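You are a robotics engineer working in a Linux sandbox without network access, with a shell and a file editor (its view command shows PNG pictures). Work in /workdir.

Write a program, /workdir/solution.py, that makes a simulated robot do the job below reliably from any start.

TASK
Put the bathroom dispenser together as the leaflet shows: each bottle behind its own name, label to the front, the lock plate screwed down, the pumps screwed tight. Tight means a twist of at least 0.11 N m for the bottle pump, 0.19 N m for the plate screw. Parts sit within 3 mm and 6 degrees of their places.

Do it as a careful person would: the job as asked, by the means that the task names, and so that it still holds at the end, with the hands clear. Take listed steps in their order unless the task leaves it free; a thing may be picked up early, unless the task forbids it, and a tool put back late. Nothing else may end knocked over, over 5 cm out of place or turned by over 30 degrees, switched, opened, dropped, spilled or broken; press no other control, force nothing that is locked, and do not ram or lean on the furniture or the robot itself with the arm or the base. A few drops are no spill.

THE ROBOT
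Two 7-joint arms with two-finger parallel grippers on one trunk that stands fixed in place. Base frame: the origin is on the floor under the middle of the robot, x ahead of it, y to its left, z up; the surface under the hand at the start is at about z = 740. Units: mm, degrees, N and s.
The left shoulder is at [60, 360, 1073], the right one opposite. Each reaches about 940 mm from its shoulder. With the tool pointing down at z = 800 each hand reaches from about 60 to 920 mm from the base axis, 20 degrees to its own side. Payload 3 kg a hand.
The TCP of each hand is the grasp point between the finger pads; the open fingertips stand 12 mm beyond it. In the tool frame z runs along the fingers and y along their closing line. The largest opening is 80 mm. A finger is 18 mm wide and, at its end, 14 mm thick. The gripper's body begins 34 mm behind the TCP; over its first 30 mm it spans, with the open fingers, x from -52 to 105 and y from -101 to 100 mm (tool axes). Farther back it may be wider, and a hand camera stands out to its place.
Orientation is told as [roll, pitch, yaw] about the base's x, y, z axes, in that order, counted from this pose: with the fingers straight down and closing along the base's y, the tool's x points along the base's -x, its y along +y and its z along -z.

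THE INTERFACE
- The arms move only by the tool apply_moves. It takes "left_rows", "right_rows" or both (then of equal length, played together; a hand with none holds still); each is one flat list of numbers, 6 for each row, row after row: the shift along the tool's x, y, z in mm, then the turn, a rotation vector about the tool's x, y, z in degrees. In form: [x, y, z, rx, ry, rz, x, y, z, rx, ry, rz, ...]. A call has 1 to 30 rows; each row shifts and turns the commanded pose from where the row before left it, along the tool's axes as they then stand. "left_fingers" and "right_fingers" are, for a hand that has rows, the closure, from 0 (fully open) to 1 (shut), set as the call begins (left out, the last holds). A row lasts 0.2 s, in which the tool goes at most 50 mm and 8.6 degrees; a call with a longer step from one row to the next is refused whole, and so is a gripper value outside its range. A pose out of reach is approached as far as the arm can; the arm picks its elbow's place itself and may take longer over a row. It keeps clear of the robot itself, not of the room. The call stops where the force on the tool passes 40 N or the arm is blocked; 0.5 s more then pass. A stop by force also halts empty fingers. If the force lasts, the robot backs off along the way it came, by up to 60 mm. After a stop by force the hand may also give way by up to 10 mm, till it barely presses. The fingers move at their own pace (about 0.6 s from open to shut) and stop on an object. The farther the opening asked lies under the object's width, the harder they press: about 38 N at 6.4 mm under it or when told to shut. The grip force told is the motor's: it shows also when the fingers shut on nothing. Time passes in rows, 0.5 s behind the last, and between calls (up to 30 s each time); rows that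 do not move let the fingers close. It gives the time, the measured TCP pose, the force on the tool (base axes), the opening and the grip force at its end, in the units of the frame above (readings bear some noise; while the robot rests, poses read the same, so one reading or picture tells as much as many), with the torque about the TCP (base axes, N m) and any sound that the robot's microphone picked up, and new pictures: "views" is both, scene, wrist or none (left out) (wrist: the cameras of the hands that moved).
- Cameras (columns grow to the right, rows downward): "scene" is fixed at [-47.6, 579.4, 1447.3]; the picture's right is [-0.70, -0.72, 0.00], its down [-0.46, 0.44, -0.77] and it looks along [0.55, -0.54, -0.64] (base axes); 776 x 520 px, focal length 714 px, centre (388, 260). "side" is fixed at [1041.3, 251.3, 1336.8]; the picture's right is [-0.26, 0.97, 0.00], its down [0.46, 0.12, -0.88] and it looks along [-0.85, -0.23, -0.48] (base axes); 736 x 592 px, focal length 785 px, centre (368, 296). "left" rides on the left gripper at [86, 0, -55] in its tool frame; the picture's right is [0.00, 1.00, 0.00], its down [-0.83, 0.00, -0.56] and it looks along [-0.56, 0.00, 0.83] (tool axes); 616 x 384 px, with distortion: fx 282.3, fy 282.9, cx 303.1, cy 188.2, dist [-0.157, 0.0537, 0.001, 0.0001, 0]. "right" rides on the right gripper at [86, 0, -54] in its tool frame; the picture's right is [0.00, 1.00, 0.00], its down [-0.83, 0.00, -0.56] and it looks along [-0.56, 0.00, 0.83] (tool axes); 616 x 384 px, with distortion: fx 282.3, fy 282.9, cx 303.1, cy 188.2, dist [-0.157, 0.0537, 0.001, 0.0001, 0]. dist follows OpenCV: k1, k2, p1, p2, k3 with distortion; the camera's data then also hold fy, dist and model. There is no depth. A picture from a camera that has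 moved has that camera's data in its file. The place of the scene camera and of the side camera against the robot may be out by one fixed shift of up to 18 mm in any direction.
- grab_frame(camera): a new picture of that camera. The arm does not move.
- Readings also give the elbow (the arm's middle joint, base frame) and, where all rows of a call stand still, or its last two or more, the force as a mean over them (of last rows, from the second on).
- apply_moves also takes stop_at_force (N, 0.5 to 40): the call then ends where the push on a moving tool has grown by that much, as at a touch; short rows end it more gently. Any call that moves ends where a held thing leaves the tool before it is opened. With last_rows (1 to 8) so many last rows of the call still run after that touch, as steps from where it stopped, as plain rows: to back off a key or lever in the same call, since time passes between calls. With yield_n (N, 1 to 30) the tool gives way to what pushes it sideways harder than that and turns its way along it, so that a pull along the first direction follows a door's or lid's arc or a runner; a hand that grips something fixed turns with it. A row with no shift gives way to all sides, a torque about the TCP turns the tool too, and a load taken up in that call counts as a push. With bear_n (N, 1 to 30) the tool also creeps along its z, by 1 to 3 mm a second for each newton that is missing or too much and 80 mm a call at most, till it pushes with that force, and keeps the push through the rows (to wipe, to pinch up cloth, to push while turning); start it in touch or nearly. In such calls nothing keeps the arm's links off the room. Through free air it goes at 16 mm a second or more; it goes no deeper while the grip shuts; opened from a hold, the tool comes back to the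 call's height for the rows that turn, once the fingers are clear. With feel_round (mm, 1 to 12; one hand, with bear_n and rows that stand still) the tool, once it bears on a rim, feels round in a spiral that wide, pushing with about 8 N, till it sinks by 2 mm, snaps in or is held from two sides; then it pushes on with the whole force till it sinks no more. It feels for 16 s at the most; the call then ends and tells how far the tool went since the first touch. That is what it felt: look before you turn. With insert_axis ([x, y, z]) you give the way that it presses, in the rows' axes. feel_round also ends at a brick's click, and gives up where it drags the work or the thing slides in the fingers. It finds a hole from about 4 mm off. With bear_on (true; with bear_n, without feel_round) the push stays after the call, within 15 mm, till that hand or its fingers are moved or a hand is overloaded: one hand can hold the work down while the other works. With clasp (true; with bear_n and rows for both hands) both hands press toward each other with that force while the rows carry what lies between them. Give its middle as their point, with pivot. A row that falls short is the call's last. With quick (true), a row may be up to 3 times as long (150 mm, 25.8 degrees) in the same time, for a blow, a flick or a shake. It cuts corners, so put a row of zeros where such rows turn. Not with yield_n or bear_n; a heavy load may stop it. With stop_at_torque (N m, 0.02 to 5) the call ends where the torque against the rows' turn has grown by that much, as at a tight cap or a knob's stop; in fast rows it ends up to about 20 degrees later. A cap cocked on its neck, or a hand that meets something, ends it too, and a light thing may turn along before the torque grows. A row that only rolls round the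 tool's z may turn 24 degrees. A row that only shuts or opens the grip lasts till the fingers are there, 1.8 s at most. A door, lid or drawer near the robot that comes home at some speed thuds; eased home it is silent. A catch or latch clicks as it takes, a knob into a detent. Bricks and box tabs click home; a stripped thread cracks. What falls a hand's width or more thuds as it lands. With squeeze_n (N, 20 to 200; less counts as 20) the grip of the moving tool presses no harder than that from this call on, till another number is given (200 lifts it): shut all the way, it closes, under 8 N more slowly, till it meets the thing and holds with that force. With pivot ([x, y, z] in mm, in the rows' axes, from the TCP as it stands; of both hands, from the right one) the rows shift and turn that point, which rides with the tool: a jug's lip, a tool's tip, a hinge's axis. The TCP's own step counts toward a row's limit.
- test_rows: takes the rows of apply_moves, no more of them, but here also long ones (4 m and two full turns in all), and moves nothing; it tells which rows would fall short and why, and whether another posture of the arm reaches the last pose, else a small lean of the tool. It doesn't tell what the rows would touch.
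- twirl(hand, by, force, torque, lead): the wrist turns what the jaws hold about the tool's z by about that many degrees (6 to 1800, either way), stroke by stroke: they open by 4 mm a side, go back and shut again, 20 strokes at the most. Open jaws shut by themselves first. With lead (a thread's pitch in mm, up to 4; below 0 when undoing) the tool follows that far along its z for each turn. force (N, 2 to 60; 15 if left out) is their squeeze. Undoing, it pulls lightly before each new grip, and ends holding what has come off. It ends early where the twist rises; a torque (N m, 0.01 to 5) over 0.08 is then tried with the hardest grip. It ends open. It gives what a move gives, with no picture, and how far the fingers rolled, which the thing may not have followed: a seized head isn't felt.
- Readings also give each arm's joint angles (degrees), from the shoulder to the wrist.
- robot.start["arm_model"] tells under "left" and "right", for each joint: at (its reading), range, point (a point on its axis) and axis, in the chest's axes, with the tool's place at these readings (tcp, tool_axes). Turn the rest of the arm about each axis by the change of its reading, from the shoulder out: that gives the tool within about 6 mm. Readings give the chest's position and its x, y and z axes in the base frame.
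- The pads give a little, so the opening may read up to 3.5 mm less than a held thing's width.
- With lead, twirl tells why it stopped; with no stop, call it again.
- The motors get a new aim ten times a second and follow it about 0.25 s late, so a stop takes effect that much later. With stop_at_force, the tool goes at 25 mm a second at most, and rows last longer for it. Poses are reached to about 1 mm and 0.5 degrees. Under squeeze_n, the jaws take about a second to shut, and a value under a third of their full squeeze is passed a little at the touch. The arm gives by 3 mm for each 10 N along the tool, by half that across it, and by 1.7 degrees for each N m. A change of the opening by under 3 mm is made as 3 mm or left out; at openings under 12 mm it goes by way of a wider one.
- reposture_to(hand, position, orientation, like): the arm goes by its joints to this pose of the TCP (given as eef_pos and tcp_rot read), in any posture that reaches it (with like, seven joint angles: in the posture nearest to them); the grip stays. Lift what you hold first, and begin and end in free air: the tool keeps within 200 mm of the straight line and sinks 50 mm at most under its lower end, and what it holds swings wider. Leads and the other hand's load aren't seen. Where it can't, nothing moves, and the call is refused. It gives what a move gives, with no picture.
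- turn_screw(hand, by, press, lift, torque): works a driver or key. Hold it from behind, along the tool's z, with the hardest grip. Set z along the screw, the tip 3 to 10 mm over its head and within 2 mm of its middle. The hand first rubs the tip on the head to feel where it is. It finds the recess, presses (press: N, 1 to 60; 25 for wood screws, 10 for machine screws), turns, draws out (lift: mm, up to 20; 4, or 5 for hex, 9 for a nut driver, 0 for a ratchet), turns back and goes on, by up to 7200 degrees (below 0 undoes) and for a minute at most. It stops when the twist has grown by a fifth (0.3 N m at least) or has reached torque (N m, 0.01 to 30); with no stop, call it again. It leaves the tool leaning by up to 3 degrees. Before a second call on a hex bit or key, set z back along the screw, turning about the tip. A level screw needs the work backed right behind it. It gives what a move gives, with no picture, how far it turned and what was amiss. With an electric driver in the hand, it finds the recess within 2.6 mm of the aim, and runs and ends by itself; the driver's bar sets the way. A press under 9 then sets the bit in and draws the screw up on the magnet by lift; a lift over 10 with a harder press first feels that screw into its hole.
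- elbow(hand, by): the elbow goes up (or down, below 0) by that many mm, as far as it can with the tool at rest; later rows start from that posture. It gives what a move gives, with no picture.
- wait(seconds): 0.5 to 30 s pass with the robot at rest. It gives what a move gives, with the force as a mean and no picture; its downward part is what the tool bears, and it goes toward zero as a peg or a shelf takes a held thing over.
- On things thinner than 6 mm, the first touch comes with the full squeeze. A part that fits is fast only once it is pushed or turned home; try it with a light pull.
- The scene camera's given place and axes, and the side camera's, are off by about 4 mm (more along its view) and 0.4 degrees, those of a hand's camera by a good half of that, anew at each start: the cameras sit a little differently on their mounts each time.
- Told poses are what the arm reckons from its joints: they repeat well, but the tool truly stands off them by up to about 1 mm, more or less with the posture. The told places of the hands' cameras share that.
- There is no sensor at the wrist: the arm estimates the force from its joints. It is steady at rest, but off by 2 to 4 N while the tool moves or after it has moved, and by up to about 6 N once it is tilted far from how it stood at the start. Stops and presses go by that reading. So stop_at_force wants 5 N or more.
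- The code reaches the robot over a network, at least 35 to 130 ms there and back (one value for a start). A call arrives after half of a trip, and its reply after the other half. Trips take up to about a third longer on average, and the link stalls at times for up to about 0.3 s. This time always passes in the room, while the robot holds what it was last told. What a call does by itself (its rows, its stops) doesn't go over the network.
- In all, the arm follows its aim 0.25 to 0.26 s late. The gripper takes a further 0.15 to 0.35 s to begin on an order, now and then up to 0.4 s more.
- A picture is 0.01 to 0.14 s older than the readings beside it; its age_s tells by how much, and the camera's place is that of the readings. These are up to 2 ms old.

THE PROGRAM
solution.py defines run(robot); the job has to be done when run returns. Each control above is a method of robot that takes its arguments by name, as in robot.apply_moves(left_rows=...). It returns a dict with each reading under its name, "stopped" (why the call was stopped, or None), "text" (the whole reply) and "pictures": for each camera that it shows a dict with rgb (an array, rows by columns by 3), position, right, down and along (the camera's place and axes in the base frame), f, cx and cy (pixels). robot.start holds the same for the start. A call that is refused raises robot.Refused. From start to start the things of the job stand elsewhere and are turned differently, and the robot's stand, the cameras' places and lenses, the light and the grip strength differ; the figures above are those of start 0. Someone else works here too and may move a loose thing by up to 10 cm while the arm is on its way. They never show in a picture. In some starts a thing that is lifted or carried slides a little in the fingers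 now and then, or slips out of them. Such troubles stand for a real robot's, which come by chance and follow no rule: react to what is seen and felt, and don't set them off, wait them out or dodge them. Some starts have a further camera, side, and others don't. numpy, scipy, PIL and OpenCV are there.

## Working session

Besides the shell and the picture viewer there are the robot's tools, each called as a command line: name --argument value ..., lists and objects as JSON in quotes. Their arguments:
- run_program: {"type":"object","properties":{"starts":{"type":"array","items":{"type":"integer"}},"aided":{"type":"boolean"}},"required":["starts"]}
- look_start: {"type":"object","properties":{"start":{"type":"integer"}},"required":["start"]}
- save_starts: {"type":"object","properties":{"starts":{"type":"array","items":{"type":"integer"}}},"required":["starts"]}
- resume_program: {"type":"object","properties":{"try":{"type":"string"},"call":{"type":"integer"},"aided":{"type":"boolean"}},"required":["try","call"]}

Start 0 reads:
time: 0.0
left_eef_pos: [482.7, 268.7, 1089.5]
left_tcp_rot: [-0.1, -0.1, 0.1]
left_wrist_force: [0.0, 0.0, 0.0]
left_torque: [0.0, 0.0, 0.0]
left_width: 80.0
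left_finger_force: 0.1
left_joint angles: [4.5, -21.0, 7.1, 137.9, 2.9, 62.9, 9.9]
left_elbow: [22.9, 352.9, 1397.0]
right_eef_pos: [555.4, -101.7, 1065.3]
right_tcp_rot: [0.0, 0.0, 0.0]
right_wrist_force: [0.0, 0.0, 0.0]
right_torque: [0.0, 0.0, 0.0]
right_width: 80.0
right_finger_force: 0.0
right_joint angles: [23.3, 2.2, 4.3, 116.7, -0.2, 61.1, 27.7]
right_elbow: [144.1, -317.0, 1386.0]
chest position: [0.1, 0.0, 1073.0]
chest axes: [[1.0, -0.0002, 0.0], [0.0002, 1.0, 0.0], [0.0, 0.0, 1.0]]
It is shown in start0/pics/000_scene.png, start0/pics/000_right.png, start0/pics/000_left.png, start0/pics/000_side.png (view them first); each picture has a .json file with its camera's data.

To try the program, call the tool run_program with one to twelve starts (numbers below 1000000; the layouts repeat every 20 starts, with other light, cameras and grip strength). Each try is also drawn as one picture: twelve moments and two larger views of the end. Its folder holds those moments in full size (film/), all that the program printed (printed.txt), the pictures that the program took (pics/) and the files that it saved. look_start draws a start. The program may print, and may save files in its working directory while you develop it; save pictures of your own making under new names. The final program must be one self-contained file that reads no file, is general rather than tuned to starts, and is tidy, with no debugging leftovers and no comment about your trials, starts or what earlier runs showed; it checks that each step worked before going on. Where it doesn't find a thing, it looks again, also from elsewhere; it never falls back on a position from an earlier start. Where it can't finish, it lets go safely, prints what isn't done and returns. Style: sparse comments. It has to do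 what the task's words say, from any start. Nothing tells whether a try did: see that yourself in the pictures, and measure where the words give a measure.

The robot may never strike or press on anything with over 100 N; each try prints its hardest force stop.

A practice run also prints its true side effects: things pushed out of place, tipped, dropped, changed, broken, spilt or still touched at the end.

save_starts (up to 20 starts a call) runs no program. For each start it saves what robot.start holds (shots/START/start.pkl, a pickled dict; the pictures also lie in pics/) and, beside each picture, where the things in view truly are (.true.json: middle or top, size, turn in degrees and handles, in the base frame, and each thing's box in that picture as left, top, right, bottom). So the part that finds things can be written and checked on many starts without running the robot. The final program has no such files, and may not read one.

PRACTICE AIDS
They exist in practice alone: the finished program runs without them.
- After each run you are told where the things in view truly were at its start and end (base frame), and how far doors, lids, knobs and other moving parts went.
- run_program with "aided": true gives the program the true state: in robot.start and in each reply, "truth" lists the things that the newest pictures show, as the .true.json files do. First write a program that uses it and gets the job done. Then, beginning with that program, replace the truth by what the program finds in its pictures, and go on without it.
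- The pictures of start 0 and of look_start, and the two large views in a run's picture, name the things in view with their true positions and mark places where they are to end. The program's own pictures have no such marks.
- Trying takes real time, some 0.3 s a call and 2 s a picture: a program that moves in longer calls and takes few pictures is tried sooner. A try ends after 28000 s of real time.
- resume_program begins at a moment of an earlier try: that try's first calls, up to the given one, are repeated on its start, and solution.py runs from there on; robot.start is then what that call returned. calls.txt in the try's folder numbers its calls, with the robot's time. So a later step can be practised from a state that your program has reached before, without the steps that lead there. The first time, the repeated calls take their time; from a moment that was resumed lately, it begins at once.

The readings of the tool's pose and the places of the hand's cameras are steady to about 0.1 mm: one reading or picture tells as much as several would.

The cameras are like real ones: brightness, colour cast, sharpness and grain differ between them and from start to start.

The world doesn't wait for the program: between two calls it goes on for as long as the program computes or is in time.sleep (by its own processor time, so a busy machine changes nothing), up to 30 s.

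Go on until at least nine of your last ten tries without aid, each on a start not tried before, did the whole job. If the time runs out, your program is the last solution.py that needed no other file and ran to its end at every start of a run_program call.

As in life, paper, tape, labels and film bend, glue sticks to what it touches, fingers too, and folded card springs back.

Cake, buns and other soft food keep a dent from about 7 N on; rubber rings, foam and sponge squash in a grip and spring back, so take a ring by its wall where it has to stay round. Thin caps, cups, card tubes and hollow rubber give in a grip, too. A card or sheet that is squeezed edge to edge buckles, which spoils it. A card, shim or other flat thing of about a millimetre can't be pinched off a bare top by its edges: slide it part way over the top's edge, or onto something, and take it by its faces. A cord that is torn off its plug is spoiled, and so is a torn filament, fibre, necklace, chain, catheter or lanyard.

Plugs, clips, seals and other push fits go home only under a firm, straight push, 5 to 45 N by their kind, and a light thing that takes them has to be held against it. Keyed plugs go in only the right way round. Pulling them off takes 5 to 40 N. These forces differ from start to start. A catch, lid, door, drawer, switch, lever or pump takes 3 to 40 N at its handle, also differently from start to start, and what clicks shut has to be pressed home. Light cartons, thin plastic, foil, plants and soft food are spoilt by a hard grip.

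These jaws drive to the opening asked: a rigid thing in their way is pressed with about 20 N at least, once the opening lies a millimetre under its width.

```bash
cd /workdir; ls -laR . | head -50; cat start0/pics/*.json; nproc; free -g; python3 -c "import cv2, scipy, numpy; print(cv2.__version__, scipy.__version__, numpy.__version__)"; pip list 2>/dev/null
```

```text
.:
total 16
drwxr-xr-x  4 agent agent 4096 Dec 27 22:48 .
drwxr-xr-x 22 root  root  4096 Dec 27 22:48 ..
drwxr-xr-x  2 agent agent 4096 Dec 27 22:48 pics
drwxr-xr-x  3 agent agent 4096 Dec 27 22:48 start0

./pics:
total 8
drwxr-xr-x 2 agent agent 4096 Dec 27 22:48 .
drwxr-xr-x 4 agent agent 4096 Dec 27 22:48 ..

./start0:
total 12
drwxr-xr-x 3 agent agent 4096 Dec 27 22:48 .
drwxr-xr-x 4 agent agent 4096 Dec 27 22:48 ..
drwxr-xr-x 2 agent agent 4096 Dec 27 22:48 pics

./start0/pics:
total 2000
drwxr-xr-x 2 agent agent   4096 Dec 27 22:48 .
drwxr-xr-x 3 agent agent   4096 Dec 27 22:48 ..
-rw-r--r-- 1 agent agent    270 Jan  1  1970 000_left.json
-rw-r--r-- 1 agent agent 298366 Jan  1  1970 000_left.png
-rw-r--r-- 1 agent agent    271 Jan  1  1970 000_right.json
-rw-r--r-- 1 agent agent 311902 Jan  1  1970 000_right.png
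-rw-r--r-- 1 agent agent    196 Jan  1  1970 000_scene.json
-rw-r--r-- 1 agent agent 701265 Jan  1  1970 000_scene.png
-rw-r--r-- 1 agent agent    196 Jan  1  1970 000_side.json
-rw-r--r-- 1 agent agent 703699 Jan  1  1970 000_side.png
{"position": [396.4, 267.9, 1143.4], "right": [-0.0009, 1.0, -0.0003], "down": [0.8265, 0.0009, 0.5629], "along": [0.5629, 0.0002, -0.8265], "f": 282.3, "cx": 303.1, "cy": 188.2, "fy": 282.9, "dist": [-0.157, 0.0537, 0.001, 0.0001, 0], "model": "radial", "age_s": 0.034}{"position": [468.8, -100.9, 1120.1], "right": [0.0007, 1.0, 0.0004], "down": [0.8271, -0.0007, 0.5621], "along": [0.5621, -0.0001, -0.8271], "f": 282.3, "cx": 303.1, "cy": 188.2, "fy": 282.9, "dist": [-0.157, 0.0537, 0.001, 0.0001, 0], "model": "radial", "age_s": 0.036}{"position": [-47.6, 579.4, 1447.3], "right": [-0.6953, -0.7187, 0.0], "down": [-0.4571, 0.4422, -0.7717], "along": [0.5546, -0.5366, -0.636], "f": 714.3, "cx": 388.0, "cy": 260.0, "age_s": 0.092}{"position": [1041.3, 251.3, 1336.8], "right": [-0.2597, 0.9657, 0.0], "down": [0.4629, 0.1245, -0.8776], "along": [-0.8475, -0.228, -0.4794], "f": 785.2, "cx": 368.0, "cy": 296.0, "age_s": 0.076}2
               total        used        free      shared  buff/cache   available
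Mem:               3           0           3           0           0           3
Swap:              0           0           0
4.12.0 1.16.1 2.3.5
```

View /workdir/start0/pics/000_scene.png

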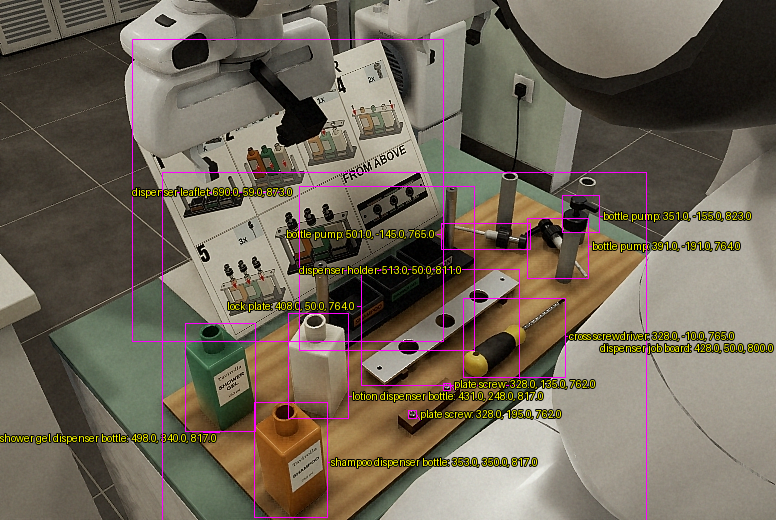

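View /workdir/start0/pics/000_right.png

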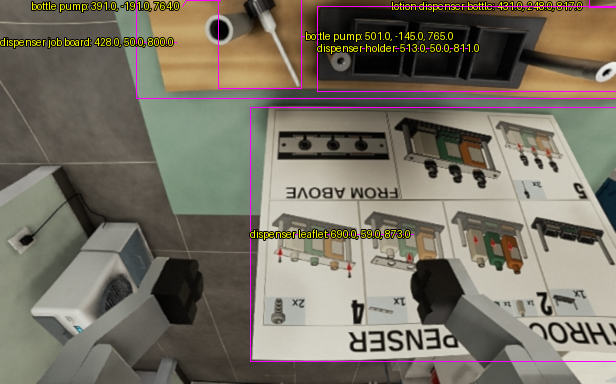

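View /workdir/start0/pics/000_left.png

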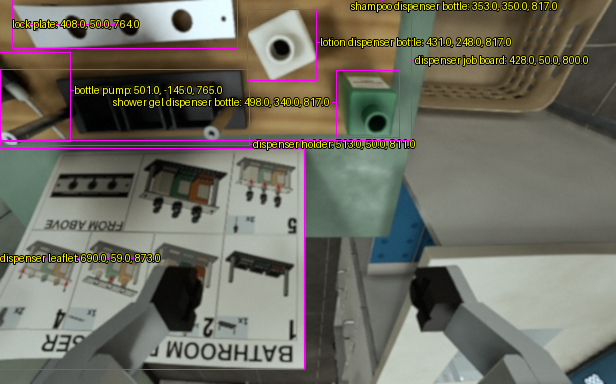

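View /workdir/start0/pics/000_side.png

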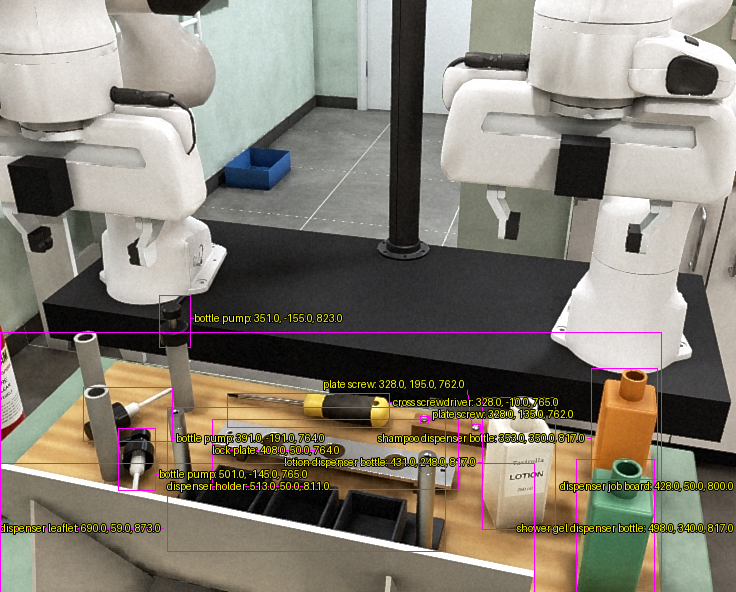

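save_starts --starts '[0,1,2,3,4,5,6,7,8,9,10,11,12,13,14,15,16,17,18,19]'

```text
shots/0: start.pkl, pics/000_scene.true.json, pics/000_right.true.json, pics/000_left.true.json, pics/000_side.true.json
shots/1: start.pkl, pics/000_scene.true.json, pics/000_right.true.json, pics/000_left.true.json, pics/000_side.true.json
shots/2: start.pkl, pics/000_scene.true.json, pics/000_right.true.json, pics/000_left.true.json, pics/000_side.true.json
shots/3: start.pkl, pics/000_scene.true.json, pics/000_right.true.json, pics/000_left.true.json, pics/000_side.true.json
shots/4: start.pkl, pics/000_scene.true.json, pics/000_right.true.json, pics/000_left.true.json, pics/000_side.true.json
shots/5: start.pkl, pics/000_scene.true.json, pics/000_right.true.json, pics/000_left.true.json, pics/000_side.true.json
shots/6: start.pkl, pics/000_scene.true.json, pics/000_right.true.json, pics/000_left.true.json, pics/000_side.true.json
shots/7: start.pkl, pics/000_scene.true.json, pics/000_right.true.json, pics/000_left.true.json, pics/000_side.true.json
shots/8: start.pkl, pics/000_scene.true.json, pics/000_right.true.json, pics/000_left.true.json, pics/000_side.true.json
shots/9: start.pkl, pics/000_scene.true.json, pics/000_right.true.json, pics/000_left.true.json, pics/000_side.true.json
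shots/10: start.pkl, pics/000_scene.true.json, pics/000_right.true.json, pics/000_left.true.json, pics/000_side.true.json
shots/11: start.pkl, pics/000_scene.true.json, pics/000_right.true.json, pics/000_left.true.json, pics/000_side.true.json
shots/12: start.pkl, pics/000_scene.true.json, pics/000_right.true.json, pics/000_left.true.json, pics/000_side.true.json
shots/13: start.pkl, pics/000_scene.true.json, pics/000_right.true.json, pics/000_left.true.json, pics/000_side.true.json
shots/14: start.pkl, pics/000_scene.true.json, pics/000_right.true.json, pics/000_left.true.json, pics/000_side.true.json
shots/15: start.pkl, pics/000_scene.true.json, pics/000_right.true.json, pics/000_left.true.json, pics/000_side.true.json
shots/16: start.pkl, pics/000_scene.true.json, pics/000_right.true.json, pics/000_left.true.json, pics/000_side.true.json
shots/17: start.pkl, pics/000_scene.true.json, pics/000_right.true.json, pics/000_left.true.json, pics/000_side.true.json
shots/18: start.pkl, pics/000_scene.true.json, pics/000_right.true.json, pics/000_left.true.json, pics/000_side.true.json
shots/19: start.pkl, pics/000_scene.true.json, pics/000_right.true.json, pics/000_left.true.json, pics/000_side.true.json
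```

```bash
cd /workdir; ls shots/0 shots/0/pics shots/1/pics; cat shots/0/pics/000_scene.true.json; echo; python3 -c "
import pickle
s=pickle.load(open('shots/0/start.pkl','rb'))
for k,v in s.items():
    if k=='pictures':
        for c,p in v.items(): print(c,{kk:(vv if kk!='rgb' else vv.shape) for kk,vv in p.items()})
    else: print(k,':',v)
"
```

```text
shots/0:
pics
start.pkl

shots/0/pics:
000_left.json
000_left.png
000_left.true.json
000_right.json
000_right.png
000_right.true.json
000_scene.json
000_scene.png
000_scene.true.json
000_side.json
000_side.png
000_side.true.json

shots/1/pics:
000_left.json
000_left.png
000_left.true.json
000_right.json
000_right.png
000_right.true.json
000_scene.json
000_scene.png
000_scene.true.json
000_side.json
000_side.png
000_side.true.json
{"time_s": 0.0, "things": [{"name": "shampoo dispenser bottle", "centre": [353.0, 350.0, 817.0], "size": [50.0, 50.0, 134.0], "yaw": -90.0, "tilt": 0, "foot_top_z": [750.0, 884.0], "box": [254, 402, 327, 517]}, {"name": "shower gel dispenser bottle", "centre": [498.0, 340.0, 817.0], "size": [50.0, 50.0, 134.0], "yaw": -90.0, "tilt": 0, "foot_top_z": [750.0, 884.0], "box": [185, 323, 255, 431]}, {"name": "lotion dispenser bottle", "centre": [431.0, 248.0, 817.0], "size": [50.0, 50.0, 134.0], "yaw": 115.0, "tilt": 0, "foot_top_z": [750.0, 884.0], "box": [288, 313, 348, 418]}, {"name": "lock plate", "centre": [408.0, 50.0, 764.0], "size": [268.0, 44.0, 5.0], "yaw": -90.0, "tilt": 0, "foot_top_z": [762.0, 767.0], "box": [361, 269, 519, 385]}, {"name": "bottle pump", "centre": [351.0, -155.0, 823.0], "size": [33.0, 46.0, 137.0], "yaw": -90.0, "tilt": 0, "foot_top_z": [755.0, 892.0], "box": [562, 195, 599, 232]}, {"name": "bottle pump", "centre": [391.0, -191.0, 764.0], "size": [33.0, 46.0, 137.0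], "yaw": 63.0, "tilt": 90, "foot_top_z": [739.0, 788.0], "box": [527, 218, 588, 278]}, {"name": "bottle pump", "centre": [501.0, -145.0, 765.0], "size": [33.0, 46.0, 137.0], "yaw": -65.0, "tilt": 90, "foot_top_z": [744.0, 786.0], "box": [441, 223, 530, 249]}, {"name": "plate screw", "centre": [328.0, 195.0, 762.0], "size": [9.0, 9.0, 16.0], "yaw": -90.0, "tilt": 0, "foot_top_z": [754.0, 770.0], "box": [408, 410, 416, 418]}, {"name": "plate screw", "centre": [328.0, 135.0, 762.0], "size": [9.0, 9.0, 16.0], "yaw": -90.0, "tilt": 0, "foot_top_z": [754.0, 770.0], "box": [443, 383, 450, 390]}, {"name": "dispenser leaflet", "centre": [690.0, 59.0, 873.0], "size": [420.0, 193.0, 265.0], "yaw": -90.0, "tilt": 0, "foot_top_z": [740.0, 1005.0], "box": [132, 39, 443, 341]}, {"name": "dispenser holder", "centre": [513.0, 50.0, 811.0], "size": [272.0, 84.0, 122.0], "yaw": -90.0, "tilt": 0, "foot_top_z": [750.0, 872.0], "box": [299, 186, 474, 350]}, {"name": "dispenser job board", "centre": [428.0, 50.0, 800.0], "size": [680.0, 280.0, 120.0], "yaw": -90.0, "tilt": 0, "foot_top_z": [740.0, 860.0], "box": [162, 172, 646, 520]}, {"name": "cross screwdriver", "centre": [328.0, -10.0, 765.0], "size": [204.0, 34.0, 31.0], "yaw": -90.0, "tilt": 0, "foot_top_z": [750.0, 781.0], "handles": [[328.0, 46.0, 765.0]], "box": [463, 298, 565, 377]}]}
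stopped : None
text : time: 0.0
left_eef_pos: [482.7, 268.7, 1089.5]
left_tcp_rot: [-0.1, -0.1, 0.1]
left_wrist_force: [0.0, 0.0, 0.0]
left_torque: [0.0, 0.0, 0.0]
left_width: 80.0
left_finger_force: 0.1
left_joint angles: [4.5, -21.0, 7.1, 137.9, 2.9, 62.9, 9.9]
left_elbow: [22.9, 352.9, 1397.0]
right_eef_pos: [555.4, -101.7, 1065.3]
right_tcp_rot: [0.0, 0.0, 0.0]
right_wrist_force: [0.0, 0.0, 0.0]
right_torque: [0.0, 0.0, 0.0]
right_width: 80.0
right_finger_force: 0.0
right_joint angles: [23.3, 2.2, 4.3, 116.7, -0.2, 61.1, 27.7]
right_elbow: [144.1, -317.0, 1386.0]
chest position: [0.1, 0.0, 1073.0]
chest axes: [[1.0, -0.0002, 0.0], [0.0002, 1.0, 0.0], [0.0, 0.0, 1.0]]
time : 0.0
left_eef_pos : [482.7, 268.7, 1089.5]
left_tcp_rot : [-0.1, -0.1, 0.1]
left_wrist_force : [0.0, 0.0, 0.0]
left_torque : [0.0, 0.0, 0.0]
left_width : 80.0
left_finger_force : 0.1
left_joint angles : [4.5, -21.0, 7.1, 137.9, 2.9, 62.9, 9.9]
left_elbow : [22.9, 352.9, 1397.0]
right_eef_pos : [555.4, -101.7, 1065.3]
right_tcp_rot : [0.0, 0.0, 0.0]
right_wrist_force : [0.0, 0.0, 0.0]
right_torque : [0.0, 0.0, 0.0]
right_width : 80.0
right_finger_force : 0.0
right_joint angles : [23.3, 2.2, 4.3, 116.7, -0.2, 61.1, 27.7]
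right_elbow : [144.1, -317.0, 1386.0]
chest position : [0.1, 0.0, 1073.0]
chest axes : [[1.0, -0.0002, 0.0], [0.0002, 1.0, 0.0], [0.0, 0.0, 1.0]]
scene {'position': array([ -47.6,  579.4, 1447.3]), 'right': array([-0.6953, -0.7187,  0.    ]), 'down': array([-0.4571,  0.4422, -0.7717]), 'along': array([ 0.5546, -0.5366, -0.636 ]), 'f': 714.3, 'cx': 388.0, 'cy': 260.0, 'age_s': 0.092, 'rgb': (520, 776, 3)}
right {'position': array([ 468.8, -100.9, 1120.1]), 'right': array([7.e-04, 1.e+00, 4.e-04]), 'down': array([ 8.271e-01, -7.000e-04,  5.621e-01]), 'along': array([ 5.621e-01, -1.000e-04, -8.271e-01]), 'f': 282.3, 'cx': 303.1, 'cy': 188.2, 'fy': 282.9, 'dist': array([-1.57e-01,  5.37e-02,  1.00e-03,  1.00e-04,  0.00e+00]), 'model': 'radial', 'age_s': 0.036, 'rgb': (384, 616, 3)}
left {'position': array([ 396.4,  267.9, 1143.4]), 'right': array([-9.e-04,  1.e+00, -3.e-04]), 'down': array([0.8265, 0.0009, 0.5629]), 'along': array([ 5.629e-01,  2.000e-04, -8.265e-01]), 'f': 282.3, 'cx': 303.1, 'cy': 188.2, 'fy': 282.9, 'dist': array([-1.57e-01,  5.37e-02,  1.00e-03,  1.00e-04,  0.00e+00]), 'model': 'radial', 'age_s': 0.034, 'rgb': (384, 616, 3)}
side {'position': array([1041.3,  251.3, 1336.8]), 'right': array([-0.2597,  0.9657,  0.    ]), 'down': array([ 0.4629,  0.1245, -0.8776]), 'along': array([-0.8475, -0.228 , -0.4794]), 'f': 785.2, 'cx': 368.0, 'cy': 296.0, 'age_s': 0.076, 'rgb': (592, 736, 3)}
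arm_model : {'left': {'at': [4.49, -20.97, 7.09, 137.87, 2.89, 62.92, 9.89], 'range': [[-164.0, 164.0], [-99.0, 99.0], [-164.0, 164.0], [6.0, 174.0], [-164.0, 164.0], [-33.0, 179.0], [-209.0, 119.0]], 'point': [[60.0, 360.0, 0.0], [60.0, 360.0, 0.0], [-52.8, 368.8, 295.1], [22.6, 352.7, 324.4], [395.9, 283.9, 223.4], [395.9, 283.9, 223.4], [482.7, 268.8, 116.5]], 'axis': [[0.0, 0.0, -1.0], [0.0782, 0.9969, 0.0], [0.3569, -0.028, -0.9337], [0.1926, 0.9803, 0.0442], [-0.8779, 0.152, 0.4542], [0.1702, 0.9854, -0.0008], [-0.001, 0.001, 1.0]], 'slides': [False, False, False, False, False, False, False], 'tcp': [482.9, 268.8, 16.5], 'tool_axes': [[-1.0, -0.0015, -0.001], [-0.0015, 1.0, -0.001], [0.001, -0.001, -1.0]]}, 'right': {'at': [23.34, 2.2, 4.26, 116.69, -0.19, 61.12, 27.7], 'range': [[-164.0, 164.0], [-99.0, 99.0], [-164.0, 164.0], [6.0, 174.0], [-164.0, 164.0], [-33.0, 179.0], [-209.0, 119.0]], 'point': [[60.0, -360.0, 0.0], [60.0, -360.0, 0.0], [71.2, -355.2, 315.8], [144.2, -317.0, 312.6], [477.4, -142.5, 199.3], [477.4, -142.5, 199.3], [555.3, -101.6, 92.3]], 'axis': [[0.0, 0.0, 1.0], [-0.3961, 0.9182, 0.0], [0.0353, 0.0152, 0.9993], [-0.4632, 0.8862, 0.0029], [0.7753, 0.4068, -0.4831], [-0.4647, 0.8855, -0.0001], [0.0, -0.0001, -1.0]], 'slides': [False, False, False, False, False, False, False], 'tcp': [555.3, -101.6, -7.7], 'tool_axes': [[-1.0, 0.0003, 0.0], [0.0003, 1.0, -0.0001], [0.0, -0.0001, -1.0]]}}
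```

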